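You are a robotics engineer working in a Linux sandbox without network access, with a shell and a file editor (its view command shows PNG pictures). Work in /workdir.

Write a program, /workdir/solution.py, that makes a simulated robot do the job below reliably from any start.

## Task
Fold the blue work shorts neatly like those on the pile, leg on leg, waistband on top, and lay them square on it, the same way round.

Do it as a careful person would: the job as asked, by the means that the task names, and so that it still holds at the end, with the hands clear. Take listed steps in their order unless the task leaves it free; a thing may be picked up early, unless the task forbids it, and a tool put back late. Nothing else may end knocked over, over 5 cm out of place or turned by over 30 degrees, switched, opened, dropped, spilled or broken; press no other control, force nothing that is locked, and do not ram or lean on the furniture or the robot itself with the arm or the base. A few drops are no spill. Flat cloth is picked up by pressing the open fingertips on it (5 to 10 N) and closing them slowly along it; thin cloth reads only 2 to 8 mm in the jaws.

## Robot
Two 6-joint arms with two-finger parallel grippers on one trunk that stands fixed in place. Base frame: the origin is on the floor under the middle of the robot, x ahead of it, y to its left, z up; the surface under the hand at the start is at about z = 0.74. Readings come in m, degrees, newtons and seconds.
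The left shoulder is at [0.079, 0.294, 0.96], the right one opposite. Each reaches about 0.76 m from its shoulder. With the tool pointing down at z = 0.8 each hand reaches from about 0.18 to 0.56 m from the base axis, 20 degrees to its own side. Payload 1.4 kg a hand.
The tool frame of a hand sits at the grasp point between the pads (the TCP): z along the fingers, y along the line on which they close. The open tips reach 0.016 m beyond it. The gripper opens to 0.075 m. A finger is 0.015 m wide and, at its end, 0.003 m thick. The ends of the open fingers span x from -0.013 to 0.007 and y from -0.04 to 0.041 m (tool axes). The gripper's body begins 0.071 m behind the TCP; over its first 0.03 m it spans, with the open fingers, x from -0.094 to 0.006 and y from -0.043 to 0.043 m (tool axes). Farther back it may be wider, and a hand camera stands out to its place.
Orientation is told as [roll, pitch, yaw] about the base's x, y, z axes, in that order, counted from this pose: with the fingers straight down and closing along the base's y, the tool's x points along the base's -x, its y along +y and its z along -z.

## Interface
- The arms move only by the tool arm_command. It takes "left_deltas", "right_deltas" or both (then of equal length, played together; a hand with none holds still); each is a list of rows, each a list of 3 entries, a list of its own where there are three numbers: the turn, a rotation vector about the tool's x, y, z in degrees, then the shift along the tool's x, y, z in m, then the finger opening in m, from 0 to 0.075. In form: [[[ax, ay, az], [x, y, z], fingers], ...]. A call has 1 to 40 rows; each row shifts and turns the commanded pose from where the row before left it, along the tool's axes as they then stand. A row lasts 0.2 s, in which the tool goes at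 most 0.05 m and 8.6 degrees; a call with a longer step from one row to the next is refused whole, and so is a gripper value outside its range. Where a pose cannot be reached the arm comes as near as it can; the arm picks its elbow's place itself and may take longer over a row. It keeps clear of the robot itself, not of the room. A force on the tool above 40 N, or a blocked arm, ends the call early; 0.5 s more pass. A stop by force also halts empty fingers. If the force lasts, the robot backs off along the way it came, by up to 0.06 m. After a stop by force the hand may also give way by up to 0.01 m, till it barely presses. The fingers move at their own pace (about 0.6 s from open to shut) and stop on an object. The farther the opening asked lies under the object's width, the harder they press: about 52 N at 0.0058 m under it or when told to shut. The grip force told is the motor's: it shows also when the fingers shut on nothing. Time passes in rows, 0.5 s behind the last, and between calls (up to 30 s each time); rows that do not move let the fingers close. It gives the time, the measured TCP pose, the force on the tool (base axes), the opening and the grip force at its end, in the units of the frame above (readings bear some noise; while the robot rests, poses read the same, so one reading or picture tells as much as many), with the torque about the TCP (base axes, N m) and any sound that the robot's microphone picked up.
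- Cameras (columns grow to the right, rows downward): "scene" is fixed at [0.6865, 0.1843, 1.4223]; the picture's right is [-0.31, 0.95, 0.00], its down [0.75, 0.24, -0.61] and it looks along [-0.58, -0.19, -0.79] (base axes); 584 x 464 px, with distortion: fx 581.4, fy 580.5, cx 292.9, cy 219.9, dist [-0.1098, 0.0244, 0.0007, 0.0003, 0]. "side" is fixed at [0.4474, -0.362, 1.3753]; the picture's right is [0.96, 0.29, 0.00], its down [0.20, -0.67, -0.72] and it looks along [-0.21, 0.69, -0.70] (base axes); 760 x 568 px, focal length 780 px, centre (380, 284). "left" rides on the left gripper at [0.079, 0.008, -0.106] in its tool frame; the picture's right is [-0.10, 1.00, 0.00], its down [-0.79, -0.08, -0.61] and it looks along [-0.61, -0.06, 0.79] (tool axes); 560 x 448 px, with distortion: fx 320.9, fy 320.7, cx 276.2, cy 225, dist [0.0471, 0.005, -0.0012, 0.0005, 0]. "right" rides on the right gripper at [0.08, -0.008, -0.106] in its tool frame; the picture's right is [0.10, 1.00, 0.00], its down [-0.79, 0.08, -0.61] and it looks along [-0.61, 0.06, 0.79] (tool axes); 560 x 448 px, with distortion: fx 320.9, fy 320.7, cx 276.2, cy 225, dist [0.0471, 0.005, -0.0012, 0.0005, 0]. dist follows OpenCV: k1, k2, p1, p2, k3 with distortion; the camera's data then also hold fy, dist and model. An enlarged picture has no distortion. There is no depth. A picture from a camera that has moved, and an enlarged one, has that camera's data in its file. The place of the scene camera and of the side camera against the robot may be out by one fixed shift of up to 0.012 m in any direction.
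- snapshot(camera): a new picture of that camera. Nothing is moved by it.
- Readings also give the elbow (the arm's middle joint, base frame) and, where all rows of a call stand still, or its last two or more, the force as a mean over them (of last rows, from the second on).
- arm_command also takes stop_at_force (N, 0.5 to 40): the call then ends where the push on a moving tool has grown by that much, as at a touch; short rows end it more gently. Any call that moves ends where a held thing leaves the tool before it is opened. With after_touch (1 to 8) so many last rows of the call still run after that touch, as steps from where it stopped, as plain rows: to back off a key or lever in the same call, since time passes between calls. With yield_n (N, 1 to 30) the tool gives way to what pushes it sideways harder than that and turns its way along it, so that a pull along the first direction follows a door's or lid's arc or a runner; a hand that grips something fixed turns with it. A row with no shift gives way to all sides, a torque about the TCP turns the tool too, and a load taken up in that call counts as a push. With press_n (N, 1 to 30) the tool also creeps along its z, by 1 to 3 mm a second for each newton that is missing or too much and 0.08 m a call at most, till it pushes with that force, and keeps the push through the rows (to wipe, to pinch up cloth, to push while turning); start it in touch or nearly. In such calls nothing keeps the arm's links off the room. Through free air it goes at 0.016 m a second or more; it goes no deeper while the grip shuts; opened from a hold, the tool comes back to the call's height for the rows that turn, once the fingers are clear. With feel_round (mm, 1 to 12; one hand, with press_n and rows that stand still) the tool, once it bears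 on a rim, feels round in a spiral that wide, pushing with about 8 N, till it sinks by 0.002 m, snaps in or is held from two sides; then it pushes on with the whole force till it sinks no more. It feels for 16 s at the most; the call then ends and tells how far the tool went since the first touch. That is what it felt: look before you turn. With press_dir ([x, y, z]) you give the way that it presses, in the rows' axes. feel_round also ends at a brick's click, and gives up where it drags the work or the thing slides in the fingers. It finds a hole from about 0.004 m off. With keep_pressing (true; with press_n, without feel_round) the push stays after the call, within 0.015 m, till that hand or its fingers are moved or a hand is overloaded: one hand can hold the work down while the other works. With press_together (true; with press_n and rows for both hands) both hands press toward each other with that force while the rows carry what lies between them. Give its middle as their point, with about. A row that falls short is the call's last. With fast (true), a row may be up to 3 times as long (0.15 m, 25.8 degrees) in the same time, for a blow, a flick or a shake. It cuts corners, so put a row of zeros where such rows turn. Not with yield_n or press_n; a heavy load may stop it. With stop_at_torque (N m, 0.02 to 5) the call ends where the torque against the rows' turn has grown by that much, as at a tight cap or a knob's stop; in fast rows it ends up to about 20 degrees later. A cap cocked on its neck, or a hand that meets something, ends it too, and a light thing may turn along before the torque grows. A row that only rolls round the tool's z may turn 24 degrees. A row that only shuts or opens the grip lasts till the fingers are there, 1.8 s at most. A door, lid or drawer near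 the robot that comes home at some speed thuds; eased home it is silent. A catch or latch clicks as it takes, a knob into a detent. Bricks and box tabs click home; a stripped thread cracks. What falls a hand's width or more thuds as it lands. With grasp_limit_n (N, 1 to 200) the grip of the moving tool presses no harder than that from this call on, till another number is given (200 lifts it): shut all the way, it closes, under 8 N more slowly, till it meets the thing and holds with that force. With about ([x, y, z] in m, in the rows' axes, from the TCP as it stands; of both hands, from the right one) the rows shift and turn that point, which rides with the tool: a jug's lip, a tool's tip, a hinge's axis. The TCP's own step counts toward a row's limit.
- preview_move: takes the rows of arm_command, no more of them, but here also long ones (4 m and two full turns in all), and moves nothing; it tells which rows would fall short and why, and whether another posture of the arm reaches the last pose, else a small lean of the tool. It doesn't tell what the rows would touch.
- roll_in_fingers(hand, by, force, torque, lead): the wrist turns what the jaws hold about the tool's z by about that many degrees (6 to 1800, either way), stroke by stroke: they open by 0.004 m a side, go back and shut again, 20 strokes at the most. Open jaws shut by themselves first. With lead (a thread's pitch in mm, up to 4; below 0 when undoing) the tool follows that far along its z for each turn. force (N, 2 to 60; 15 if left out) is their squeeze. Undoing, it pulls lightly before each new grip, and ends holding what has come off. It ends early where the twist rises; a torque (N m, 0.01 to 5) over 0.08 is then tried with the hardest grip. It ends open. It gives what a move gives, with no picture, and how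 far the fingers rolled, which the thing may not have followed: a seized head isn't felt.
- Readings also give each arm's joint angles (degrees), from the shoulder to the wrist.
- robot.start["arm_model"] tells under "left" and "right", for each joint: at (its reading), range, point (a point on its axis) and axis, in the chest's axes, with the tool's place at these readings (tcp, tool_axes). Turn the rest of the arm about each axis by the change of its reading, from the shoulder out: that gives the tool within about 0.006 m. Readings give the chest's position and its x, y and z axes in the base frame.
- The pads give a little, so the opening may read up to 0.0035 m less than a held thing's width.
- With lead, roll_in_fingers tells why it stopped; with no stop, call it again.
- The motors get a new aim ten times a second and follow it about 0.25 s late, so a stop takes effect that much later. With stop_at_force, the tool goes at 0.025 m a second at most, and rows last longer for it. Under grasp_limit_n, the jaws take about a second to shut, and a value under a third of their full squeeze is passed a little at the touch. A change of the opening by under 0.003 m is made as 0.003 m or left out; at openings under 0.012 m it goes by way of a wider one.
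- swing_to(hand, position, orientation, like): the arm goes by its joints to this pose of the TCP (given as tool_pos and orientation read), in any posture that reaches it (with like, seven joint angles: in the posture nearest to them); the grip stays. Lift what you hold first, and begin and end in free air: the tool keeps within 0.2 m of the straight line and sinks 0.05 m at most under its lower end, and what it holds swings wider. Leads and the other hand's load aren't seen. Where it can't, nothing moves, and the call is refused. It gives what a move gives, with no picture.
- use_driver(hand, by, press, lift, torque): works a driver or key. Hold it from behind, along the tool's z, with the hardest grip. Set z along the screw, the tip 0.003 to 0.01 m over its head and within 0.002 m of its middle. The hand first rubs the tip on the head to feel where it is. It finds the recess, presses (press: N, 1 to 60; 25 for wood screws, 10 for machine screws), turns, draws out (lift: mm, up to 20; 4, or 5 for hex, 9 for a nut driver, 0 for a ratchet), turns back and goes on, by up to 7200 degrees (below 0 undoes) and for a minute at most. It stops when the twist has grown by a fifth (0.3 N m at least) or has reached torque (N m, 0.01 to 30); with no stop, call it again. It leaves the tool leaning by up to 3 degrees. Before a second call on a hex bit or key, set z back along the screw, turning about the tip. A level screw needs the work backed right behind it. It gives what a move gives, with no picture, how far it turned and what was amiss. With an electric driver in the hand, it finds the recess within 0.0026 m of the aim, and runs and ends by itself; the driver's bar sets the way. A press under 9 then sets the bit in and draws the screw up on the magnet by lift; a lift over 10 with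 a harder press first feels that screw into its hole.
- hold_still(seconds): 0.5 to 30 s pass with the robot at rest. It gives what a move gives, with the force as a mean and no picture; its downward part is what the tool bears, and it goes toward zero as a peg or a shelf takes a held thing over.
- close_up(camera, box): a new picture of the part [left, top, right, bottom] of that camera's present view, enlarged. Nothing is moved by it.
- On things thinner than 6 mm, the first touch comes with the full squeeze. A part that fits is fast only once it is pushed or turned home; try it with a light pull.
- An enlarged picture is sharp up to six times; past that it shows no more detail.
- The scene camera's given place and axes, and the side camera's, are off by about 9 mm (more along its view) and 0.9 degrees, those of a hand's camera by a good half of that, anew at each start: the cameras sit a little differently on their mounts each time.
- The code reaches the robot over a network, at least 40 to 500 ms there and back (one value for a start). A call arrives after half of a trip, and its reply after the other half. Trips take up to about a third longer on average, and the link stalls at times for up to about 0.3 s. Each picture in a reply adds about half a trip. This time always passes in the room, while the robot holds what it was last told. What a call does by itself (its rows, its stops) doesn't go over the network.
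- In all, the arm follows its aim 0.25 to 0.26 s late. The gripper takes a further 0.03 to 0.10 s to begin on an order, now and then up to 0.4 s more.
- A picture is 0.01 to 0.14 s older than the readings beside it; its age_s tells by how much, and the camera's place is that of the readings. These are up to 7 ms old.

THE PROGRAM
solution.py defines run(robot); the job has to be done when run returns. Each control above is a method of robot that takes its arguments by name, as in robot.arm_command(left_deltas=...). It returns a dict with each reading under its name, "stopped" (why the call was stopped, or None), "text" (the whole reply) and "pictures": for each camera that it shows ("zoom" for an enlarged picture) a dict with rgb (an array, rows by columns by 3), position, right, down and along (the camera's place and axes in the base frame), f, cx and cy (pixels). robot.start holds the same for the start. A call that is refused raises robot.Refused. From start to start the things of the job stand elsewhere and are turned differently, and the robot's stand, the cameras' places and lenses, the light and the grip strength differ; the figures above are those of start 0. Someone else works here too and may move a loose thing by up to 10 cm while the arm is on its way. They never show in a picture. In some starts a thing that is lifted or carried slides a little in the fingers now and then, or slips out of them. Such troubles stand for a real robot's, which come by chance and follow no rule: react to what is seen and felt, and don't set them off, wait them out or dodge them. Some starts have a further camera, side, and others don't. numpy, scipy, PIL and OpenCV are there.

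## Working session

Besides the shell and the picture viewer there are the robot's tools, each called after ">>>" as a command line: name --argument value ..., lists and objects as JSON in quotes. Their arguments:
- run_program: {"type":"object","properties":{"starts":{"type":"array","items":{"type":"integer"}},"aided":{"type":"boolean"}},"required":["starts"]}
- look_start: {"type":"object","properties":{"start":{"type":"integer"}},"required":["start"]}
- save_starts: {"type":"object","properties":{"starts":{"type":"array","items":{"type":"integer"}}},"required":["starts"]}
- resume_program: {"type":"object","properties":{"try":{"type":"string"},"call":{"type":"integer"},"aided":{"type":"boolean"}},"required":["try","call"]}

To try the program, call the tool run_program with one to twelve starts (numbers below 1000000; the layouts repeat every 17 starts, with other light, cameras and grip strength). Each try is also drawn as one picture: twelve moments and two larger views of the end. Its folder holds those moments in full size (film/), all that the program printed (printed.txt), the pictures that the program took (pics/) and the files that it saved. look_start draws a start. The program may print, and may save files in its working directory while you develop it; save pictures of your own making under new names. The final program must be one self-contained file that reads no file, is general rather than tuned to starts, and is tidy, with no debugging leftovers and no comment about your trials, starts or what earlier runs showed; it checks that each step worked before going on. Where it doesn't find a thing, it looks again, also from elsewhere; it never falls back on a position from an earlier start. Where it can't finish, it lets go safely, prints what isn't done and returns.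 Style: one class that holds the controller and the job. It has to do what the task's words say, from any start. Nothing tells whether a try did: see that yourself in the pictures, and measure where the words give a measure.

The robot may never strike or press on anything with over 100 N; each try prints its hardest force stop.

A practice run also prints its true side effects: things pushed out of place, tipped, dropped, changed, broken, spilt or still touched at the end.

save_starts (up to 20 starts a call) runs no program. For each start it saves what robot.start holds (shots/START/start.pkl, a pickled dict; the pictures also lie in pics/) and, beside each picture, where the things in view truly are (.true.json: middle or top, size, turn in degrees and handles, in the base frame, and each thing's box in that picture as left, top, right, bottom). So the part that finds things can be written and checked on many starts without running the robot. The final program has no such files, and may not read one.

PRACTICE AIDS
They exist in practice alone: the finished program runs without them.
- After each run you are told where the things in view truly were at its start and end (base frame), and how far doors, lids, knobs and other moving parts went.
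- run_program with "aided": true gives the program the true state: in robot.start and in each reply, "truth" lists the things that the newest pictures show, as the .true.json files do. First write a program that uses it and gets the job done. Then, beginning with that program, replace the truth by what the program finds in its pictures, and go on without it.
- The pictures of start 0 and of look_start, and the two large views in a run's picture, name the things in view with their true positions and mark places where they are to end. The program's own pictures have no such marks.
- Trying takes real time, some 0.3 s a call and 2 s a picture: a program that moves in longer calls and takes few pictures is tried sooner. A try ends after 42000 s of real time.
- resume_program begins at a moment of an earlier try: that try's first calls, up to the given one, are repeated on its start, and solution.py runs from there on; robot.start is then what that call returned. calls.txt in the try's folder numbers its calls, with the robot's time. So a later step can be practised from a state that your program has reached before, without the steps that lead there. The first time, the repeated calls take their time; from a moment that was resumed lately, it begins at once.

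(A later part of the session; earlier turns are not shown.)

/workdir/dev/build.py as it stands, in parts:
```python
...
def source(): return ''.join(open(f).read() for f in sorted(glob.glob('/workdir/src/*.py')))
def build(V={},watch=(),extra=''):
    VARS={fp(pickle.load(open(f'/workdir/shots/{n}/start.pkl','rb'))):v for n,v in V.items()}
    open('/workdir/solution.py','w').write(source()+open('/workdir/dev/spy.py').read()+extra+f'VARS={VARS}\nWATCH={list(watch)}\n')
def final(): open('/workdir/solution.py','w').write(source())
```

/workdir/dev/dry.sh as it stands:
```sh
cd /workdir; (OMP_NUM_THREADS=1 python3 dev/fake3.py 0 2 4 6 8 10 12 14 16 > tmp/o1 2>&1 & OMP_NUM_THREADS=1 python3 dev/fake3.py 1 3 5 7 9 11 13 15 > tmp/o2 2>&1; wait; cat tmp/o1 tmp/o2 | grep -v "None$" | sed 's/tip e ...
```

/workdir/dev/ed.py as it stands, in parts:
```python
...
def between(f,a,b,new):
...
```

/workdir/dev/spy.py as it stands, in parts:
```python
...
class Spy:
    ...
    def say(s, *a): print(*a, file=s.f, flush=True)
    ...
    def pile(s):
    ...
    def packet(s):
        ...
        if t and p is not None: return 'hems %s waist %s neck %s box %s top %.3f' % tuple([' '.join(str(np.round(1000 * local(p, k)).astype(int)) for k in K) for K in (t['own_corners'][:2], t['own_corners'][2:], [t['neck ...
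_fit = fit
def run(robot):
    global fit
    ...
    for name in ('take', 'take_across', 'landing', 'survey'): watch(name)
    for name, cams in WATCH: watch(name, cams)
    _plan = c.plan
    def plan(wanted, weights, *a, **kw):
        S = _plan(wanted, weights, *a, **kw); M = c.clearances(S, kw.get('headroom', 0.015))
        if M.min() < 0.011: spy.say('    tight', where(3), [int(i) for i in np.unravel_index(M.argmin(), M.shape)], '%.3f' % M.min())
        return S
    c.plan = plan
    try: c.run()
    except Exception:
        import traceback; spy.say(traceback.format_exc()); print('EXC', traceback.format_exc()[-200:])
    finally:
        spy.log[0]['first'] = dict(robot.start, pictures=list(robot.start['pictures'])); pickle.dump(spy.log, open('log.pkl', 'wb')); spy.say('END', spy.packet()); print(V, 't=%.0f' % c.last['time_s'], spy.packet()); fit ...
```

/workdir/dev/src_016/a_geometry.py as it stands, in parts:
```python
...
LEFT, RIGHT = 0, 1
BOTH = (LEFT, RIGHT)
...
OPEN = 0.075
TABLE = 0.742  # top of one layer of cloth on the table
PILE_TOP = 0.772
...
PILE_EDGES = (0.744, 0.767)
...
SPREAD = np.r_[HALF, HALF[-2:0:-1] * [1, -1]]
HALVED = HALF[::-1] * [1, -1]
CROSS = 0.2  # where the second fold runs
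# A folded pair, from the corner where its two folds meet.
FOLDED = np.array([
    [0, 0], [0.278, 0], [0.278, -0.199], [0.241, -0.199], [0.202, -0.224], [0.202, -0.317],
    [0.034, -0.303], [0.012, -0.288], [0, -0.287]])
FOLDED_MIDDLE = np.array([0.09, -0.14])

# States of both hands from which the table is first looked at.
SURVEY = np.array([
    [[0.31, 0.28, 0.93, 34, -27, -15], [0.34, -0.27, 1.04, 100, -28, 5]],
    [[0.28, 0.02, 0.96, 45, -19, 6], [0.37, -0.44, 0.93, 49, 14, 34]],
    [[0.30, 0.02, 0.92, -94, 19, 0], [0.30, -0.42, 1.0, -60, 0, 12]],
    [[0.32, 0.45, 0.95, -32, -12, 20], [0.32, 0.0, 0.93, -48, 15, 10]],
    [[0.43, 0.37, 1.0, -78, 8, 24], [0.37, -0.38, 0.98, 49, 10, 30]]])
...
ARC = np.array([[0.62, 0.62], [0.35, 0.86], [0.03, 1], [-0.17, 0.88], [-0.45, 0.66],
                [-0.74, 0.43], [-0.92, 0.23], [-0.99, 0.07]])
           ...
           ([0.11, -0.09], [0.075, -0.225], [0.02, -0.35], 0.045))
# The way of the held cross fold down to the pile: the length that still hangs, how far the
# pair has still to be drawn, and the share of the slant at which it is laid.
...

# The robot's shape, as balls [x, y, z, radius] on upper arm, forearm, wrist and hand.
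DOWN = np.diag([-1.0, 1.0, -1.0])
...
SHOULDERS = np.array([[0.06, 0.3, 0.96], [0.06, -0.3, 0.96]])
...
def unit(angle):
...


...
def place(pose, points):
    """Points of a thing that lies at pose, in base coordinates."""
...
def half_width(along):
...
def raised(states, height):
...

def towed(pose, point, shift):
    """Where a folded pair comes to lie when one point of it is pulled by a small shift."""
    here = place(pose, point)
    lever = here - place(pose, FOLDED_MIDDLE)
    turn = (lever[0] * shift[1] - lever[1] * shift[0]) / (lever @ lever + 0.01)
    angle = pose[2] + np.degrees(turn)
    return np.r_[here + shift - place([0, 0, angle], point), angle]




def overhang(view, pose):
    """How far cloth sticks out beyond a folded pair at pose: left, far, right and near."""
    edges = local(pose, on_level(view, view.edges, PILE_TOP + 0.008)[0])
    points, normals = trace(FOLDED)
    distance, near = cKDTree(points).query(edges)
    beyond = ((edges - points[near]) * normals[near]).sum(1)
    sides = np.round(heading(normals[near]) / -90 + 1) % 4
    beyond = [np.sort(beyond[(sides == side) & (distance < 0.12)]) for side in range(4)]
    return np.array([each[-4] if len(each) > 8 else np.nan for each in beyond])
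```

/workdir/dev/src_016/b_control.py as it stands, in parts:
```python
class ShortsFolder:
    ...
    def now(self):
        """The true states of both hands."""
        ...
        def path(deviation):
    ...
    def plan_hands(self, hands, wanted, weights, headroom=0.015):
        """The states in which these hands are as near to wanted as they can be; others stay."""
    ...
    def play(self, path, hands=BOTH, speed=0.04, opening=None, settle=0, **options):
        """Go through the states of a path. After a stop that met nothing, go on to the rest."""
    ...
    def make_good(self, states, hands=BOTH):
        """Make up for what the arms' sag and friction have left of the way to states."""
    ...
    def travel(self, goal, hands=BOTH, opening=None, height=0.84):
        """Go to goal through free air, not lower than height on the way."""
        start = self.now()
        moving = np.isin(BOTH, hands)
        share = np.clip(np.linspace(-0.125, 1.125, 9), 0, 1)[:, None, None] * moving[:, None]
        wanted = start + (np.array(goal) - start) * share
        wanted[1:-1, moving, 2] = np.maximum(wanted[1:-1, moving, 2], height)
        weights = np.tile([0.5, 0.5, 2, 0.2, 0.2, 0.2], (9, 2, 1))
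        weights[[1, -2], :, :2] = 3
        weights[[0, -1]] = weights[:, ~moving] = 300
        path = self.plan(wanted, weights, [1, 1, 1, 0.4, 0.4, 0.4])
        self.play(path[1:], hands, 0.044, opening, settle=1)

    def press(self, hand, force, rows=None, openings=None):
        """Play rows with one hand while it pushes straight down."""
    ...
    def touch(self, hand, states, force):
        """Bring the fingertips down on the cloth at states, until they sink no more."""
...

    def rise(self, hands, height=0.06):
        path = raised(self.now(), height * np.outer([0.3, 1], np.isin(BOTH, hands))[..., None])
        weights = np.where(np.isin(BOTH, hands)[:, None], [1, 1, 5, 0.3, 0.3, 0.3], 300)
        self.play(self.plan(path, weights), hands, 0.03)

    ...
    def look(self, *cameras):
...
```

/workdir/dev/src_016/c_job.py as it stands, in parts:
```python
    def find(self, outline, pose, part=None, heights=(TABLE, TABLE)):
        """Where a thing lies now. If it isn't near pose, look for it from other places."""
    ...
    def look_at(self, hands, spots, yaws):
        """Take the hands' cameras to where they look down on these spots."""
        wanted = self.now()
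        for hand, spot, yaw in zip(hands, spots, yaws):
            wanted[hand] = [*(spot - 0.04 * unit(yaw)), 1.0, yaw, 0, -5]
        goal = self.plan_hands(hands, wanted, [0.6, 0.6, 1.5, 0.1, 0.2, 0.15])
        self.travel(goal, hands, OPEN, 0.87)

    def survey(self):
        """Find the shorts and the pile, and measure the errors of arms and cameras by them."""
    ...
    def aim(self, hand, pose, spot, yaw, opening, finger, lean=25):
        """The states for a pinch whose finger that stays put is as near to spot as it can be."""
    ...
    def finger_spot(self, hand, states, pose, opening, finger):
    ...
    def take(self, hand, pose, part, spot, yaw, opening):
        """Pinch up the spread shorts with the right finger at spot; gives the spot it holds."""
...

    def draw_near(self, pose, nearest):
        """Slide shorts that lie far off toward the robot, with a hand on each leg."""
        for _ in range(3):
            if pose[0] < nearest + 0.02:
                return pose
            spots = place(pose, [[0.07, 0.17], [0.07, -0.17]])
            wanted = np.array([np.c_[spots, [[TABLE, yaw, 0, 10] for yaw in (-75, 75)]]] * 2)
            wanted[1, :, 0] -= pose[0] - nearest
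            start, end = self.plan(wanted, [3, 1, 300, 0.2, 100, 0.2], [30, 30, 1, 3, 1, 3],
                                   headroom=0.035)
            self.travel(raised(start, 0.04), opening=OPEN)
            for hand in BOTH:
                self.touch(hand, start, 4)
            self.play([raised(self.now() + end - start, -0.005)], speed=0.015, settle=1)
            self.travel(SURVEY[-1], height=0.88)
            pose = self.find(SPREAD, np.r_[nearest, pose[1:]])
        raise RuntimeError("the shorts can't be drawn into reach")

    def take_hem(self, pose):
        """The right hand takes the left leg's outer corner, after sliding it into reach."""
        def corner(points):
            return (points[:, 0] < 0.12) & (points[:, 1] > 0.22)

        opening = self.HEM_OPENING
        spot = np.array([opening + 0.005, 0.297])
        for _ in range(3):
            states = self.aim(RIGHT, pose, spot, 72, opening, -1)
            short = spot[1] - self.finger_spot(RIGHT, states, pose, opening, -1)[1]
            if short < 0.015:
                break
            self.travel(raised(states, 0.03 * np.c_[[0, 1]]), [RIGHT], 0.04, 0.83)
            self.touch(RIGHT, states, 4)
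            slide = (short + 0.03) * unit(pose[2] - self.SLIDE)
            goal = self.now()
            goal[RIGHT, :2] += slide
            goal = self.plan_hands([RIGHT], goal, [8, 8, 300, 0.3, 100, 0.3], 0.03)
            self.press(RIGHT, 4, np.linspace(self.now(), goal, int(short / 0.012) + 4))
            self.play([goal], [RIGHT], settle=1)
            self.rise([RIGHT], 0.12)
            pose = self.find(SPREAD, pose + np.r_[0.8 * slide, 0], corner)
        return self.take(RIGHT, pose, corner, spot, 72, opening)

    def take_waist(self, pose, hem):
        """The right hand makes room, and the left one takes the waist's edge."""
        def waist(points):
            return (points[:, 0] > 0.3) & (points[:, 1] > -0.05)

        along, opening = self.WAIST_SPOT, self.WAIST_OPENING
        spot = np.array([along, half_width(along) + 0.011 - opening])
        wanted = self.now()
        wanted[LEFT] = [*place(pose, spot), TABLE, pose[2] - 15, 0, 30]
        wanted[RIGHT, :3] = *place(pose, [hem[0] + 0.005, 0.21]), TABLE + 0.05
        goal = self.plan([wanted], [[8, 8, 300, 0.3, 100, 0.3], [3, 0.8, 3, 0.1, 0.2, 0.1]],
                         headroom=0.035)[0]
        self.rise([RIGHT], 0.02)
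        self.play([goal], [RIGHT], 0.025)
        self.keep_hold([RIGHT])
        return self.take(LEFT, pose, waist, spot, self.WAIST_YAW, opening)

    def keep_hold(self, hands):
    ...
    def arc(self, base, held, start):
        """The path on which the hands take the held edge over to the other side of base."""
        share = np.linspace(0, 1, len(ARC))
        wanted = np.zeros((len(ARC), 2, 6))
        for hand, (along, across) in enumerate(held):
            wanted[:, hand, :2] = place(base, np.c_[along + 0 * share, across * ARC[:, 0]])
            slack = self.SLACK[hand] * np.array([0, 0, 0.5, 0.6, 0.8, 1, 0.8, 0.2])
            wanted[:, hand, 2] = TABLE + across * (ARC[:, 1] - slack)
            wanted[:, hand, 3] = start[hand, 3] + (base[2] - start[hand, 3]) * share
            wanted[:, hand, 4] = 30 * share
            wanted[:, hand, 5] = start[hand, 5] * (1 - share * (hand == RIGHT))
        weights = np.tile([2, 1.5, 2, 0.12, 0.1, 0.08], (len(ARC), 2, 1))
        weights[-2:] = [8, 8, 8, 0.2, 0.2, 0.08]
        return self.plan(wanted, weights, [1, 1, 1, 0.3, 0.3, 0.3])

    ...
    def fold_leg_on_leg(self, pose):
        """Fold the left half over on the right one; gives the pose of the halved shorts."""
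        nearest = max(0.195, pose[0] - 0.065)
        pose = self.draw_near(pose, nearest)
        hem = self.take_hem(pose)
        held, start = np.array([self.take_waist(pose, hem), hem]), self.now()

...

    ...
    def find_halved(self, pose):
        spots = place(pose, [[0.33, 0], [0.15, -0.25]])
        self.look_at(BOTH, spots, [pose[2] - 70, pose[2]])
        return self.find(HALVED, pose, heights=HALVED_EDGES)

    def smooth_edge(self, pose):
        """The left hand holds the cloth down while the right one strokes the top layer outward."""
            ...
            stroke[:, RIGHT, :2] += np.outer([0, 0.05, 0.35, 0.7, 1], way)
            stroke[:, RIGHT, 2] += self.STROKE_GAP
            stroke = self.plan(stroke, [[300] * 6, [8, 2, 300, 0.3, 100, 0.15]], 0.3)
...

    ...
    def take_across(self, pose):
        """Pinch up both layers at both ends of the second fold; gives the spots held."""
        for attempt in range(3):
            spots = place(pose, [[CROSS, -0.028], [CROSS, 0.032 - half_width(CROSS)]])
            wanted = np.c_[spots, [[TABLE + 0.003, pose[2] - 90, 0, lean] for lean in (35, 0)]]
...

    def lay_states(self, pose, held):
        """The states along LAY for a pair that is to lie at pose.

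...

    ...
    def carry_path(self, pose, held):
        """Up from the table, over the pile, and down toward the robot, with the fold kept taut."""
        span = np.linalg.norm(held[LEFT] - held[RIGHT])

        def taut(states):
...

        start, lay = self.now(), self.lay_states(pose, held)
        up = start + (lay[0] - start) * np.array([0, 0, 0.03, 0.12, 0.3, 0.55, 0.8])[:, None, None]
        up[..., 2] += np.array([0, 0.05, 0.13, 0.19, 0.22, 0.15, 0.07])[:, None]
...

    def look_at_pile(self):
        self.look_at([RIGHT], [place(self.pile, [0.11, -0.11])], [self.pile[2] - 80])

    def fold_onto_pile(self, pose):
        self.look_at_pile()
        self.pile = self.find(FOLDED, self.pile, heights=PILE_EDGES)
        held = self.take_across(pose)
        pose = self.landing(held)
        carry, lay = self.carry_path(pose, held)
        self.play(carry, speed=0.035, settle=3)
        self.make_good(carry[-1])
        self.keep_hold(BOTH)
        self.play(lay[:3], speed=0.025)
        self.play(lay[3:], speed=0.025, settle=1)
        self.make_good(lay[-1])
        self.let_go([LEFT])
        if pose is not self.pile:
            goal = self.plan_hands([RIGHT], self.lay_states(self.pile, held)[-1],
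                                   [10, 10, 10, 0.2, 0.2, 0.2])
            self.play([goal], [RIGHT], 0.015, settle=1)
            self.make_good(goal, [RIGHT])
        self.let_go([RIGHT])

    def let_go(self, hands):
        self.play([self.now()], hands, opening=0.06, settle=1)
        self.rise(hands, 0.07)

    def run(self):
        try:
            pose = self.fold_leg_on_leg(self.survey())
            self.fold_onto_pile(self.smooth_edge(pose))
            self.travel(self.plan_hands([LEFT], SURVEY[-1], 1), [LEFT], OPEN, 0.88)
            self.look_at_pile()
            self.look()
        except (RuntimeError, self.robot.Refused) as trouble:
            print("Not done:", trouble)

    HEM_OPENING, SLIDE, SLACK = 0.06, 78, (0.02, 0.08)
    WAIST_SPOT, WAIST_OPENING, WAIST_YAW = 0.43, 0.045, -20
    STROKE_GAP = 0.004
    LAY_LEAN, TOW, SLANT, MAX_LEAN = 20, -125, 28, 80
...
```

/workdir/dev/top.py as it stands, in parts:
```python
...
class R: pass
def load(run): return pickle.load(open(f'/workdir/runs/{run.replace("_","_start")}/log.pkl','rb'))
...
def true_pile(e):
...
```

View /workdir/tmp/a.png

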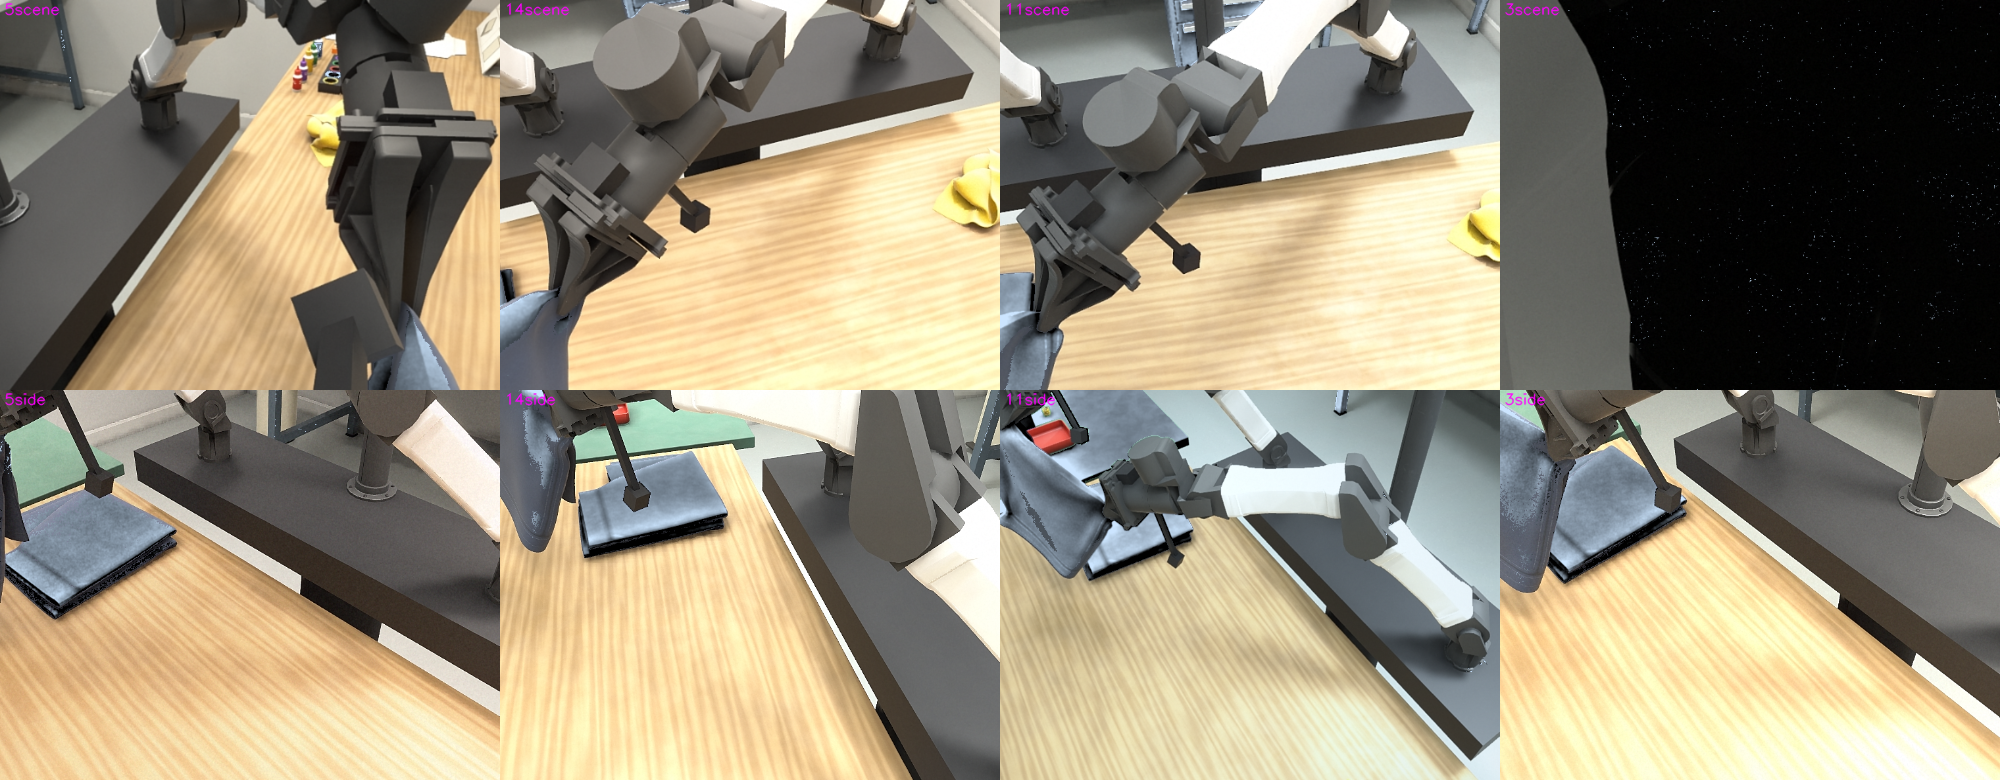

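```bash
cd /workdir; OMP_NUM_THREADS=1 python3 dev/laydat.py 016 5,3,15,1 03 | cut -c1-220; for s in 0 5 7 8 11 2 14 15; do tail -n 1 runs/015_start$s/log.txt | cut -c1-200; done; OMP_NUM_THREADS=1 python3 dev/top.py h 0.0017 6 016 0,5,8,11,3,15,14,4,1 find_halved:scene:0 find_halved:scene:1
```

```text
5 pile err [ 2.  3. -2.] landing [ 2.  3. -2.] halved fit [ -1. -21.   1.] held [ 203.  -32.  199. -255.]
  L 320,24,298 67 R 358,-191,345 neck 380,-14,48 waist 373,-181,70 403,-173,106 hems 323,-256,194 376,-258,160
  L 15,-15,78 46 R 16,-253,20 neck 287,-23,24 waist 288,-198,3 263,-202,28 hems 154,-297,1 204,-287,7
3 pile err [ 0. -2. -0.] landing [14. 22.  0.] halved fit [ -1. -25.   1.] held [ 204.  -33.  200. -256.]
  L 291,107,272 62 R 376,-74,371 neck 358,46,34 waist 398,-109,100 432,-106,125 hems 353,-143,233 429,-164,216
  L 45,1,80 53 R 23,-258,23 neck 263,19,15 waist 285,-156,2 277,-171,22 hems 130,-264,1 205,-278,5
15 pile err [-6.  3. -1.] landing [-6.  3. -1.] halved fit [ 6.  2. -2.] held [ 203.  -33.  200. -255.]
  L 257,92,265 69 R 348,-81,376 neck 334,27,41 waist 373,-127,100 403,-110,124 hems 303,-146,246 436,-167,243
  L 21,-25,83 55 R 17,-255,22 neck 264,10,22 waist 286,-161,2 275,-169,22 hems 102,-312,-7 185,-306,3
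1 pile err [-0. -8. -0.] landing [38. 68.  6.] halved fit [ 2. -6. -1.] held [ 205.  -35.  200. -255.]
  L 324,164,285 78 R 416,-20,361 neck 394,127,52 waist 433,-45,101 469,-33,120 hems 384,-102,222 459,-122,213
  L 61,41,87 63 R 24,-260,24 neck 245,21,21 waist 271,-158,2 269,-173,15 hems 134,-257,2 202,-288,2
END hems [ 163 -304] [ 212 -290] waist [ 306 -167] [ 301 -169] neck [285  12] box [ 40 -13] [  22 -296] [ 216 -285] [285  16] top 0.808
END hems [ 181 -306] [ 222 -281] waist [ 294 -181] [ 293 -193] neck [288   0] box [ 38 -14] [  21 -280] [ 222 -281] [288   5] top 0.814
END hems [ 189 -307] [ 219 -294] waist [ 244 -166] [ 289 -190] neck [274   4] box [ 22 -16] [  18 -287] [ 219 -294] [271   7] top 0.805
END hems [ 171 -328] [ 217 -291] waist [ 217 -165] [ 291 -185] neck [260   4] box [ 21 -17] [  27 -301] [ 217 -291] [260   4] top 0.819
END hems [ 158 -282] [ 234 -255] waist [ 297 -134] [ 296 -160] neck [260  31] box [ 19 -11] [  29 -300] [ 234 -255] [260  31] top 0.814
END hems [ 153 -290] [ 199 -283] waist [ 296 -146] [ 287 -168] neck [264  21] box [21 -7] [  19 -296] [ 290 -169] [261  26] top 0.817
END hems [148  98] [93 87] waist [518 339] [518 335] neck [464 511] box [ 14 359] [93 87] [521 336] [465 513] top 0.790
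END hems [ 91 116] [44 41] waist [473 286] [477 258] neck [424 444] box [-26 316] [44 41] [477 258] [422 451] top 0.778
```

View /workdir/tmp/a.png

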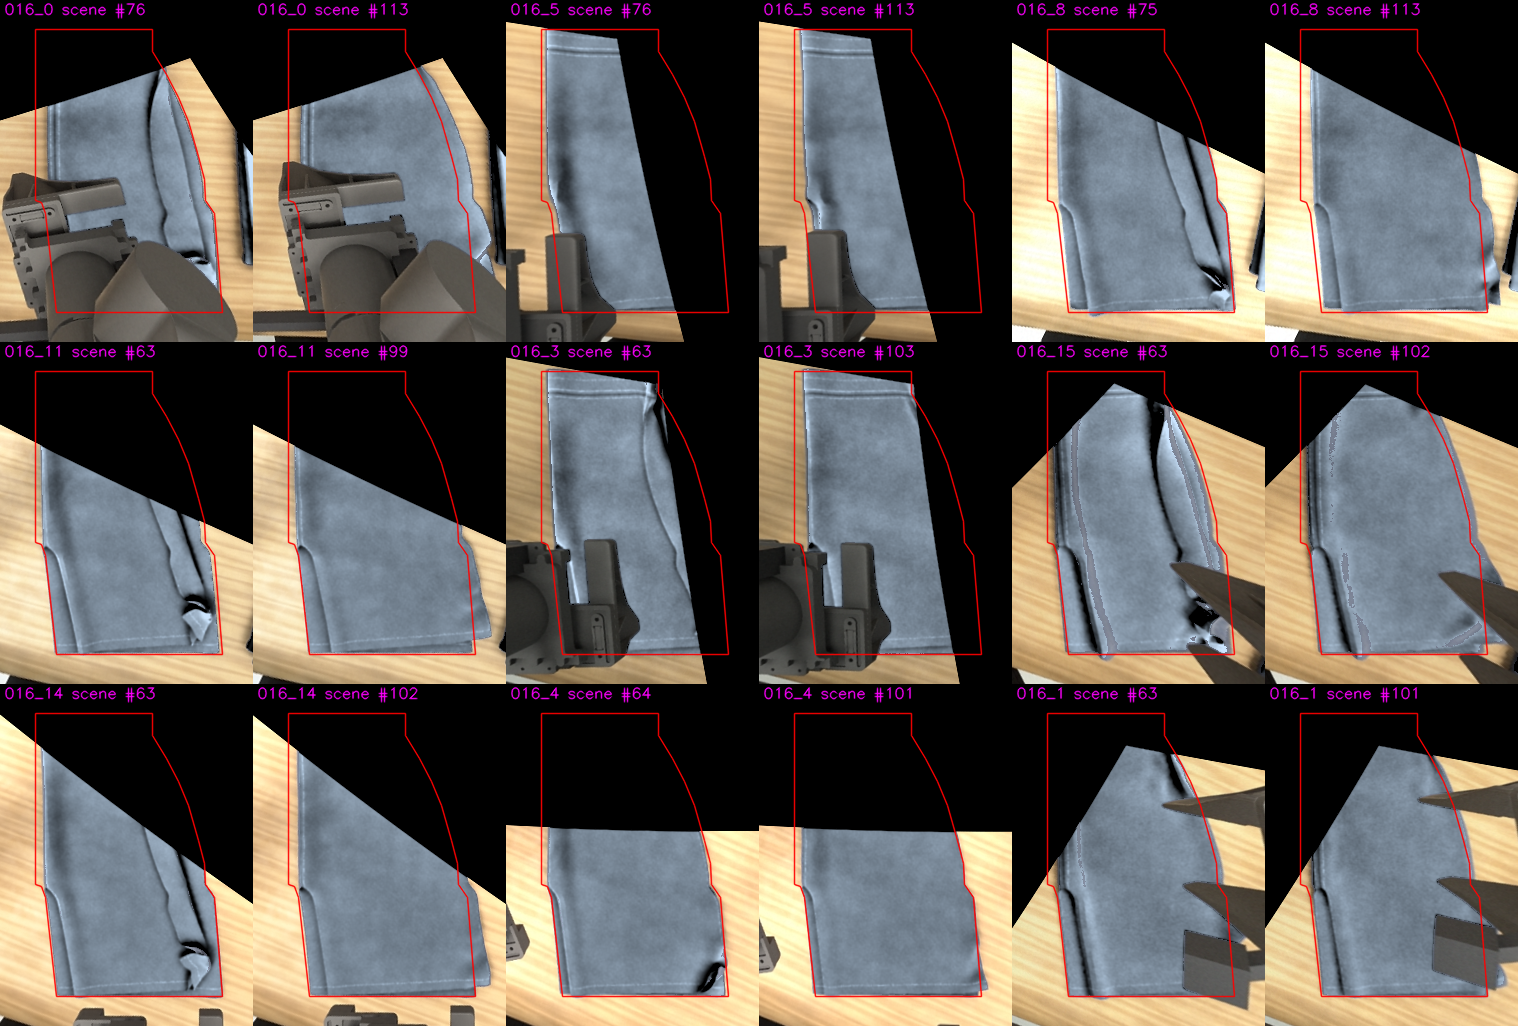

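```bash
cd /workdir; cat > tmp/e.py <<'E'
import sys;sys.path.insert(0,'dev');from ed import *
between(G,'def towed(','def overhang(','')
sub(G,"FOLDED_MIDDLE = np.array([0.09, -0.14])\n","")
between(G,'# The way of the held cross fold','# The robot\'s shape','''# The way of the held cross fold down to the pile: the length that still hangs, and the share of
# the slant at which it is laid.
LAY = np.array([[0.305, 1], [0.25, 1], [0.19, 1], [0.13, 1], [0.078, 0.7], [0.042, 0.35], [0.02, 0]])

''')
sub(G,"CROSS = 0.2  # where the second fold runs\n","CROSS = 0.2  # where the second fold runs\nWAIST = np.array([0.43, 0.172])  # where the left hand takes the waist's edge\n")
sub(C,'''    def rise(self, hands, height=0.06):''','''    def slide(self, hand, states, shift, force=4):
        """Press the fingertips on the cloth at states, and drag it along by shift."""
        self.travel(raised(states, 0.03), [hand], 0.04, max(0.83, states[hand, 2] + 0.06))
        self.touch(hand, states, force)
        goal = self.now()
        goal[hand, :2] += shift
        goal = self.plan_hands([hand], goal, [8, 8, 300, 0.3, 100, 0.3], 0.03)
        self.press(hand, force, np.linspace(self.now(), goal, int(np.hypot(*shift) / 0.012) + 2))
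        self.play([goal], [hand], settle=1)
        self.rise([hand], 0.12)

    def rise(self, hands, height=0.06):''')
sub(J,"wanted[hand] = [*(spot - 0.04 * unit(yaw)), 1.0, yaw, 0, -5]","wanted[hand] = [*spot, 1.0, yaw, 0, -18]")
between(J,'    def draw_near(','    def take_hem(','''    def draw_near(self, pose):
        """Slide shorts that lie far off toward the robot, until the left hand reaches the waist."""
        for _ in range(3):
            excess = np.linalg.norm(place(pose, WAIST) - SHOULDERS[LEFT, :2]) - 0.608
            if excess < 0.018:
                return pose
            self.slide(RIGHT, self.aim(RIGHT, pose, [0.065, 0.085], 60, 0, 0), [-excess, 0])
            self.travel(SURVEY[-1], [RIGHT], OPEN, 0.88)
            pose = self.find(SPREAD, pose - [0.8 * excess, 0, 0])
        raise RuntimeError("the shorts can't be drawn into reach")

''')
between(J,'        opening = self.HEM_OPENING','    def take_waist(','''        spot, yaw, opening = np.array([0.065, 0.297]), 72, 0.06
        for _ in range(3):
            states = self.aim(RIGHT, pose, spot, yaw, opening, -1)
            short = spot[1] - self.finger_spot(RIGHT, states, pose, opening, -1)[1]
            if short < 0.015:
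                break
            shift = (short + 0.03) * unit(pose[2] - 78)
            self.slide(RIGHT, states, shift)
            pose = self.find(SPREAD, pose + np.r_[0.8 * shift, 0], corner)
        return self.take(RIGHT, pose, corner, spot, yaw, opening)

''')
sub(J,'''        along, opening = self.WAIST_SPOT, self.WAIST_OPENING
        spot = np.array([along, half_width(along) + 0.011 - opening])
''','')
sub(J,"wanted[LEFT] = [*place(pose, spot), TABLE, pose[2] - 15, 0, 30]","wanted[LEFT] = [*place(pose, WAIST), TABLE, pose[2] - 15, 0, 30]")
sub(J,"return self.take(LEFT, pose, waist, spot, self.WAIST_YAW, opening)","return self.take(LEFT, pose, waist, WAIST, -20, 0.045)")
between(J,'        for hand, (along, across) in enumerate(held):','            wanted[:, hand, 3] = start','''        # The fold takes up some cloth, so the edge is put down a little short of the other one.
        short = np.clip(1.4 * share - 0.1, 0, 1)[:, None, None] * self.SHORT
        for hand, (along, across) in enumerate(held):
            spots = np.c_[along + 0 * share, across * ARC[:, 0]] + short[:, hand]
            wanted[:, hand, :2] = place(base, spots)
            wanted[:, hand, 2] = TABLE + across * ARC[:, 1] - short[:, hand, 1] * ARC[:, 1]
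''')
sub(J,'''        nearest = max(0.195, pose[0] - 0.065)
        pose = self.draw_near(pose, nearest)
''','''        nearest = max(0.2, pose[0] - 0.065)
        pose = self.draw_near(pose)
''')
sub(J,'''        spots = place(pose, [[0.33, 0], [0.15, -0.25]])
        self.look_at(BOTH, spots, [pose[2] - 70, pose[2]])
''','''        spots = place(pose, [[0.33, 0.08], [0.1, -0.25]])
        self.look_at(BOTH, spots, [pose[2] - 70, pose[2]])
''')
sub(J,"self.STROKE_GAP","0.006")
sub(J,"[CROSS, 0.032 - half_width(CROSS)]","[CROSS, self.INSET - half_width(CROSS)]")
between(J,'    def lay_states(','        span = np.linalg.norm(held[LEFT]','''    def lay_states(self, pose, slant, held):
        """The states along LAY for a pair that is to lie at pose, drawn taut on the way.

        It is laid on a slant, its left edge first, which keeps the left hand within its reach.
        """
        slant = slant * LAY[:, 1]
        wanted = np.zeros((len(LAY), 2, 6))
        for hand, across in enumerate(held[:, 1]):
            hanging = (np.array([LAY[:, 0], held[LEFT, 1] - across + 0 * slant]) * unit(slant)).sum(0)
            spots = ((hanging - 0.035) * unit(slant)).T + [0.037, across + self.SHIFT]
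            spots[:, 0] += self.DRAG * np.clip((LAY[:, 0] - 0.02) / 0.11, 0, 1)
            wanted[:, hand, :2] = place(pose, spots)
            wanted[:, hand, 2] = PILE_TOP + hanging
            wanted[:, hand, 3] = pose[2] - 90 + slant
            wanted[:, hand, 4] = np.linspace(0, 35, len(LAY))
            wanted[:, hand, 5] = (35, 0)[hand] + slant
        return wanted

    def landing(self, held):
        """The pose nearest to the pile's, and the least slant, that both hands can lay it at."""
        for step in range(20):
            slant = min(self.SLANT - 18 + 6 * step, self.SLANT)
            pose = self.pile + np.r_[0.015 * max(step - 3, 0) * unit(self.pile[2] + self.TOW), 0]
            wanted = self.lay_states(pose, slant, held)[[0, 2, -1]]
            states = self.plan(wanted, [10, 10, 10, 0.15, 0.15, 0.15])
            if np.abs(states - wanted)[..., :3].max() < 0.006 and states[:, LEFT, 5].max() < 80:
                break
        return pose, slant

    def carry_path(self, lay, held):
        """Up from the table, over the pile, and down toward the robot, with the fold kept taut."""
''')
sub(J,"        start, lay = self.now(), self.lay_states(pose, held)\n","        start = self.now()\n")
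s=open(J).read();i=s.index('    def look_at_pile(')
open(J,'w').write(s[:i]+'''    def look_at_pile(self):
        self.look_at([RIGHT], [place(self.pile, [0.13, -0.06])], [self.pile[2] - 90])

    def fold_onto_pile(self, pose):
        """Lift the halved shorts by the second fold, and lay them on the pile legs first."""
        self.look_at_pile()
        self.pile = self.find(FOLDED, self.pile, heights=PILE_EDGES)
        held = self.take_across(pose)
        pose, slant = self.landing(held)
        carry, lay = self.carry_path(self.lay_states(pose, slant, held), held)
        self.play(carry, speed=0.035, settle=3)
        self.make_good(carry[-1])
        self.keep_hold(BOTH)
        self.play(lay[:3], speed=0.025)
        self.play(lay[3:], speed=0.025, settle=1)
        self.make_good(lay[-1])
        self.let_go([LEFT])
        if np.abs(pose - self.pile).max() > 0.001:
            goal = self.lay_states(self.pile, slant, held)[-1]
            goal = self.plan_hands([RIGHT], goal, [10, 10, 10, 0.2, 0.2, 0.2])
            self.play([goal], [RIGHT], 0.015, settle=1)
            self.make_good(goal, [RIGHT])
        self.let_go([RIGHT])
        self.travel(self.plan_hands([LEFT], SURVEY[-1], 1), [LEFT], OPEN, 0.88)

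    def let_go(self, hands):
        self.play([self.now()], hands, opening=0.06, settle=1)
        self.rise(hands, 0.07)

    def square_up(self):
        """See how far the pair sticks out over the pile, and slide its waistband into line."""
        for attempt in range(3):
            self.look_at_pile()
            beyond = overhang(self.look("right")[0], self.pile)
            if not beyond[0] > 0.012 or attempt == 2:
                return beyond
            states = self.now()
            states[RIGHT] = [*place(self.pile, [0.235, -0.11]), PILE_TOP + 0.008, self.pile[2], 0, 0]
            states = self.plan_hands([RIGHT], states, [8, 8, 300, 0.3, 100, 0.3])
            self.slide(RIGHT, states, min(beyond[0], 0.04) * unit(self.pile[2] - 90), 3)

    def run(self):
        try:
            pose = self.fold_leg_on_leg(self.survey())
            self.fold_onto_pile(self.smooth_edge(pose))
            self.square_up()
        except (RuntimeError, self.robot.Refused) as trouble:
            print("Not done:", trouble)

    SHORT = np.array([[0, 0.01], [-0.008, 0.022]])
    INSET, SHIFT, DRAG, TOW, SLANT = 0.022, -0.006, 0.0, 48, 26


def run(robot):
    ShortsFolder(robot).run()
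''')
s=open(G).read().rstrip('\n');open(G,'w').write(s+'\n\n\n')
E
python3 tmp/e.py; python3 - <<'E'
import re
s=open('/workdir/dev/spy.py').read()
s=s.replace("    try: c.run()\n","""    global overhang
    def overhang(view, pose):
        r = _overhang(view, pose); spy.say('    overhang', (1000 * r).round(), spy.packet()); return r
    try:
        c.run()
        if 'after' in globals(): after(c, spy)
""").replace("_fit = fit\n","_fit, _overhang = fit, overhang\n")
open('/workdir/dev/spy.py','w').write(s)
E
python3 -c "
import sys;sys.path.insert(0,'dev');from build import *;build()"; python3 -c "
import sys;sys.path.insert(0,'/workdir/dev');import build;exec(build.source());print(half_width(0.43)+0.011-0.045)"; time bash dev/dry.sh
```

```text
0.17321052631578948
0 cpu 20 landing (array([ 0.273, -0.259, 1.819]), 20) [ 0.273 -0.259 1.819]
2 cpu 16 landing (array([ 0.238, -0.343, -2.529]), 26) [ 0.238 -0.343 -2.529]
4 cpu 22 landing (array([ 0.396, -0.275, 5.399]), 26) [ 0.253 -0.467 5.399]
6 cpu 20 landing (array([ 0.279, -0.263, 0.413]), 20) [ 0.279 -0.263 0.413]
8 cpu 23 landing (array([ 0.449, -0.126, -2.301]), 26) [ 0.282 -0.298 -2.301]
10 cpu 18 landing (array([ 0.257, -0.266, 5.555]), 14) [ 0.257 -0.266 5.555]
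12 cpu 21 landing (array([ 0.42 , -0.223, -2.832]), 26) [ 0.25 -0.394 -2.832]
14 cpu 21 landing (array([ 0.307, -0.313, 4.026]), 26) [ 0.234 -0.407 4.026]
16 cpu 15 landing (array([ 0.202, -0.342, 0.48 ]), 14) [ 0.202 -0.342 0.48 ]
1 cpu 19 landing (array([ 0.317, -0.311, -0.044]), 26) [ 0.187 -0.456 -0.044]
3 cpu 16 landing (array([ 0.433, -0.176, -4.675]), 26) [ 0.259 -0.341 -4.675]
5 cpu 15 tight survey<run<run [0, 3] 0.009 landing (array([ 0.196, -0.253, 3.585]), 8) [ 0.196 -0.253 3.585]
7 cpu 20 landing (array([ 0.264, -0.247, 2.009]), 14) [ 0.264 -0.247 2.009]
9 cpu 20 landing (array([ 0.249, -0.264, 4.185]), 8) [ 0.249 -0.264 4.185]
11 cpu 15 landing (array([ 0.441, -0.173, -4.452]), 26) [ 0.267 -0.338 -4.452]
13 cpu 24 landing (array([ 0.361, -0.323, 4.522]), 26) [ 0.251 -0.466 4.522]
15 cpu 20 landing (array([ 0.193, -0.347, 2.443]), 26) [ 0.183 -0.359 2.443] 
real	2m56.503s
user	5m18.143s
sys	0m5.210s
```

```bash
cd /workdir; cat > tmp/t.py <<'E'
import sys,json,glob;sys.path.insert(0,'/workdir/dev')
from top import *
held=np.array([[0.2,-0.031],[0.2,-0.265]])
def ok(c,w):
    s=c.plan(w,[10,10,10,0.15,0.15,0.15]);return np.abs(s-w)[...,:3].max()<0.006 and s[:,0,5].max()<80
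for n in map(int,sys.argv[1:]):
    r=R();r.start=pickle.load(open(f'shots/{n}/start.pkl','rb'));c=ShortsFolder(r)
    c.pile=true_pile(dict(truth=json.load(open(glob.glob(f'shots/{n}/pics/*scene.true.json')[0]))['things'])) if n not in() else 0
    out=[]
    for d in(48,60,75):
        for t in np.arange(0,0.25,0.015):
            p=c.pile+np.r_[t*unit(c.pile[2]+d),0]
            if ok(c,c.lay_states(p,0,held)[-1:]):break
        for s in range(8,60,4):
            if ok(c,c.lay_states(p,s,held)[[0,2,4]]):break
        out.append((d,round(t,3),s))
        if t==0:break
    print(n,c.pile.round(3),*[tuple(map(float,o)) for o in out],flush=True)
E
python3 - <<'E'
import json,glob
for n in range(17):
    T={}
    for f in glob.glob(f'/workdir/shots/{n}/pics/*.true.json'):
        for t in json.load(open(f))['things']: T[t['name']+str(t['centre'][2]>0.757)]=t
    print(n,'folded blue shortsTrue' in T,end='; ')
E
sed -i "s#json.load(open(glob.glob(f'shots/{n}/pics/\*scene.true.json')\[0\]))\['things'\]#sum([json.load(open(f))['things'] for f in glob.glob(f'shots/{n}/pics/*.true.json')],[])#" tmp/t.py
(OMP_NUM_THREADS=1 python3 tmp/t.py 0 2 4 6 8 10 12 14 16 > tmp/o1 2>&1 & OMP_NUM_THREADS=1 python3 tmp/t.py 1 3 5 7 9 11 13 15 >tmp/o2 2>&1; wait; cat tmp/o1 tmp/o2)
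```

```text
0 True; 1 True; 2 True; 3 False; 4 True; 5 True; 6 True; 7 True; 8 True; 9 True; 10 True; 11 True; 12 False; 13 False; 14 True; 15 True; 16 True; 0 [ 0.264 -0.27   6.   ] (48.0, 0.0, 12.0)
2 [ 0.223 -0.351  1.   ] (48.0, 0.0, 24.0)
4 [ 0.273 -0.454 -2.   ] (48.0, 0.135, 56.0) (60.0, 0.09, 56.0) (75.0, 0.075, 40.0)
6 [ 0.287 -0.263  0.   ] (48.0, 0.0, 20.0)
8 [ 0.285 -0.291 -3.   ] (48.0, 0.0, 24.0)
10 [ 0.274 -0.252  0.   ] (48.0, 0.0, 16.0)
Traceback (most recent call last):
  File "/workdir/tmp/t.py", line 8, in <module>
    c.pile=true_pile(dict(truth=sum([json.load(open(f))['things'] for f in glob.glob(f'shots/{n}/pics/*.true.json')],[]))) if n not in() else 0
           ~~~~~~~~~^^^^^^^^^^^^^^^^^^^^^^^^^^^^^^^^^^^^^^^^^^^^^^^^^^^^^^^^^^^^^^^^^^^^^^^^^^^^^^^^^^^^^^^^^^^^^^^^^^^^^^
  File "/workdir/dev/top.py", line 26, in true_pile
    t=max(truth(e,'folded blue shorts'),key=lambda t:t['centre'][2]);a=t['yaw']+90;return np.r_[t['centre'][:2]-place([0,0,a],[0.139,-0.1585]),a]
ValueError: max() iterable argument is empty
1 [ 0.186 -0.459  1.   ] (48.0, 0.075, 32.0) (60.0, 0.09, 28.0) (75.0, 0.09, 24.0)
Traceback (most recent call last):
  File "/workdir/tmp/t.py", line 8, in <module>
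    c.pile=true_pile(dict(truth=sum([json.load(open(f))['things'] for f in glob.glob(f'shots/{n}/pics/*.true.json')],[]))) if n not in() else 0
           ~~~~~~~~~^^^^^^^^^^^^^^^^^^^^^^^^^^^^^^^^^^^^^^^^^^^^^^^^^^^^^^^^^^^^^^^^^^^^^^^^^^^^^^^^^^^^^^^^^^^^^^^^^^^^^^
  File "/workdir/dev/top.py", line 26, in true_pile
    t=max(truth(e,'folded blue shorts'),key=lambda t:t['centre'][2]);a=t['yaw']+90;return np.r_[t['centre'][:2]-place([0,0,a],[0.139,-0.1585]),a]
ValueError: max() iterable argument is empty
```

```bash
cd /workdir; python3 - <<'E'
s=open('tmp/t.py').read()
i=s.index('    c.pile=');j=s.index('    out=[]')
s=s[:i]+"    c.pile=np.array(P[n])\n"+s[j:]
s=s.replace("def ok","P={1:(.186,-.459,1),3:(.179,-.361,4),4:(.273,-.454,-2),5:(.187,-.26,6),11:(.266,-.34,-4),12:(.24,-.40,0),13:(.26,-.455,0),14:(.23,-.405,5),15:(.199,-.348,-3)}\ndef ok").replace("(48,60,75)","(48,60,70,80,90)")
open('tmp/t.py','w').write(s)
E
(OMP_NUM_THREADS=1 python3 tmp/t.py 4 12 14 5 15 > tmp/o1 2>&1 & OMP_NUM_THREADS=1 python3 tmp/t.py 1 3 11 13 >tmp/o2 2>&1; wait; cat tmp/o1 tmp/o2)
```

```text
4 [ 0.273 -0.454 -2.   ] (48.0, 0.135, 56.0) (60.0, 0.09, 56.0) (70.0, 0.075, 56.0) (80.0, 0.075, 36.0) (90.0, 0.06, 56.0)
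12 [ 0.24 -0.4   0.  ] (48.0, 0.0, 32.0)
14 [ 0.23  -0.405  5.   ] (48.0, 0.015, 28.0) (60.0, 0.03, 24.0) (70.0, 0.03, 24.0) (80.0, 0.03, 24.0) (90.0, 0.03, 24.0)
5 [ 0.187 -0.26   6.   ] (48.0, 0.0, 8.0)
15 [ 0.199 -0.348 -3.   ] (48.0, 0.0, 24.0)
1 [ 0.186 -0.459  1.   ] (48.0, 0.075, 32.0) (60.0, 0.09, 28.0) (70.0, 0.09, 24.0) (80.0, 0.09, 24.0) (90.0, 0.105, 20.0)
3 [ 0.179 -0.361  4.   ] (48.0, 0.015, 16.0) (60.0, 0.03, 16.0) (70.0, 0.03, 16.0) (80.0, 0.015, 16.0) (90.0, 0.015, 16.0)
11 [ 0.266 -0.34  -4.   ] (48.0, 0.0, 32.0)
13 [ 0.26  -0.455  0.   ] (48.0, 0.105, 56.0) (60.0, 0.075, 56.0) (70.0, 0.075, 36.0) (80.0, 0.06, 56.0) (90.0, 0.06, 36.0)
```

```bash
cd /workdir; cat > tmp/t.py <<'E'
import sys,json,glob;sys.path.insert(0,'/workdir/dev')
from top import *
held=np.array([[0.2,-0.031],[0.2,-0.265]])
r=R();r.start=pickle.load(open(f'shots/0/start.pkl','rb'));c=ShortsFolder(r)
for P in((.273,-.454,-2),(.186,-.459,1)):
  c.pile=np.array(P)
  for s in(20,40):
    for t in(0.06,0.09,0.12,0.15):
        p=c.pile+np.r_[t*unit(c.pile[2]+60),0];w=c.lay_states(p,s,held);S=c.plan(w,[10,10,10,0.15,0.15,0.15])
        print(P[0],s,t,*['%.0f:%.0f/%.0f'%(1000*np.linalg.norm(a[0,:3]-SHOULDERS[0]),1000*np.abs(a-b)[:,:3].max(),b[0,5]) for a,b in zip(w,S)])
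E
OMP_NUM_THREADS=1 python3 tmp/t.py
```

```text
0.273 20 0.06 849:51/106 828:36/102 812:25/98 804:19/93 808:21/89 808:21/79 805:18/69
0.273 20 0.09 839:43/102 817:27/102 799:13/97 789:6/92 791:7/86 791:7/79 787:4/68
0.273 20 0.12 830:35/106 806:18/102 787:3/96 775:0/81 776:0/76 774:0/67 770:0/56
0.273 20 0.15 823:28/106 797:10/101 775:1/87 762:0/73 761:0/66 758:0/58 754:0/49
0.273 40 0.06 759:0/83 761:0/81 768:0/82 781:0/88 799:15/88 807:22/82 805:19/72
0.273 40 0.09 748:1/78 748:0/75 754:0/75 765:0/79 783:1/84 790:6/79 787:4/68
0.273 40 0.12 738:0/75 737:0/75 741:0/75 750:0/75 767:0/72 773:0/69 770:0/56
0.273 40 0.15 729:0/75 726:0/75 728:0/75 737:0/75 752:0/66 758:0/61 754:0/49
0.186 20 0.06 787:3/104 772:1/89 765:0/80 765:0/76 776:0/78 782:9/74 782:20/68
0.186 20 0.09 773:1/94 757:1/82 748:0/73 747:0/68 756:0/66 761:0/66 761:5/64
0.186 20 0.12 761:0/88 743:0/77 731:0/67 729:0/62 737:0/59 741:0/56 740:0/57
0.186 20 0.15 749:0/84 730:0/72 716:0/63 711:0/56 718:0/53 721:0/49 720:0/48
0.186 40 0.06 703:0/75 712:0/75 726:0/75 746:0/76 769:0/76 781:9/73 782:18/69
0.186 40 0.09 688:1/75 695:0/75 708:0/75 727:0/75 749:0/69 761:0/67 761:6/64
0.186 40 0.12 674:0/75 679:0/75 690:0/75 708:0/75 729:0/63 740:0/58 740:0/57
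0.186 40 0.15 661:0/75 664:0/75 674:0/75 690:0/75 710:0/63 721:0/51 720:0/48
```

```bash
cd /workdir; cat > tmp/e.py <<'E'
import sys;sys.path.insert(0,'dev');from ed import *
between(J,'    def landing(','    def carry_path(','''    def landing(self, held):
        """The pose nearest to the pile's, and then the least slant, within the left hand's reach."""
        for tow in np.arange(0, 0.25, 0.01):
            pose = self.pile + np.r_[tow * unit(self.pile[2] + self.TOW), 0]
            for slant in range(self.SLANT, 44, 2):
                tips = self.lay_states(pose, slant, held)[:, LEFT, :3]
                if np.linalg.norm(tips - SHOULDERS[LEFT], axis=1).max() < self.REACH:
                    return pose, slant
        raise RuntimeError("the pile lies out of reach")

''')
sub(J,"INSET, SHIFT, DRAG, TOW, SLANT = 0.022, -0.006, 0.0, 48, 26","INSET, SHIFT, DRAG, TOW, SLANT, REACH = 0.022, -0.006, 0.0, 52, 10, 0.768")
E
python3 tmp/e.py; cat > dev/v3.py <<'E'
import sys;sys.path.insert(0,'dev');from build import *
V={6:{},9:dict(DRAG=0.02),13:dict(TOW=70),4:dict(TOW=55),1:dict(TOW=48),0:dict(DRAG=0.03),5:dict(SLANT=0),8:{},11:{},12:{},2:dict(DRAG=0.02),16:dict(REACH=0.785)}
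extra='''
def after(c, spy):
    for spot in ([0.03,-0.03],[0.02,-0.14],[0.02,-0.255],[0.15,-0.025]):
        S=c.now();S[RIGHT]=[*place(c.pile,spot),PILE_TOP+0.02,c.pile[2]-90,0,0]
        S=c.plan_hands([RIGHT],S,[8,8,300,0.3,100,0.3]);c.travel(raised(S,0.04),[RIGHT],0.015,0.86);c.touch(RIGHT,S,6);c.press(RIGHT,8);c.rise([RIGHT],0.08);c.look('right');spy.say('    pat',spot,spy.packet())
    c.look_at_pile();c.look('right','scene')
'''
build(V,[('let_go',('scene','right')),('keep_hold',('scene',))],extra)
E
python3 dev/v3.py; bash dev/dry.sh
```

```text
0 cpu 15 landing (array([ 0.273, -0.259, 1.819]), 12) [ 0.273 -0.259 1.819]
2 cpu 14 landing (array([ 0.238, -0.343, -2.529]), 22) [ 0.238 -0.343 -2.529]
4 cpu 14 landing (array([ 0.312, -0.363, 5.399]), 26) [ 0.253 -0.467 5.399]
6 cpu 15 landing (array([ 0.279, -0.263, 0.413]), 10) [ 0.279 -0.263 0.413]
8 cpu 15 landing (array([ 0.282, -0.298, -2.301]), 18) [ 0.282 -0.298 -2.301]
10 cpu 16 landing (array([ 0.257, -0.266, 5.555]), 2) [ 0.257 -0.266 5.555]
12 cpu 14 landing (array([ 0.27 , -0.371, -2.832]), 28) [ 0.25 -0.394 -2.832]
14 cpu 15 landing (array([ 0.252, -0.384, 4.026]), 22) [ 0.234 -0.407 4.026]
16 cpu 14 landing (array([ 0.202, -0.342, 0.48 ]), 10) [ 0.202 -0.342 0.48 ]
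1 cpu 15 landing (array([ 0.254, -0.382, -0.044]), 26) [ 0.187 -0.456 -0.044]
3 cpu 14 landing (array([ 0.259, -0.341, -4.675]), 24) [ 0.259 -0.341 -4.675]
5 cpu 15 tight survey<run<run [0, 3] 0.009 landing (array([ 0.196, -0.253, 3.585]), 0) [ 0.196 -0.253 3.585]
7 cpu 15 landing (array([ 0.264, -0.247, 2.009]), 10) [ 0.264 -0.247 2.009]
9 cpu 16 landing (array([ 0.249, -0.264, 4.185]), 10) [ 0.249 -0.264 4.185]
11 cpu 14 landing (array([ 0.267, -0.338, -4.452]), 24) [ 0.267 -0.338 -4.452]
13 cpu 16 landing (array([ 0.278, -0.369, 4.522]), 22) [ 0.251 -0.466 4.522]
15 cpu 14 landing (array([ 0.183, -0.359, 2.443]), 12) [ 0.183 -0.359 2.443] 
```

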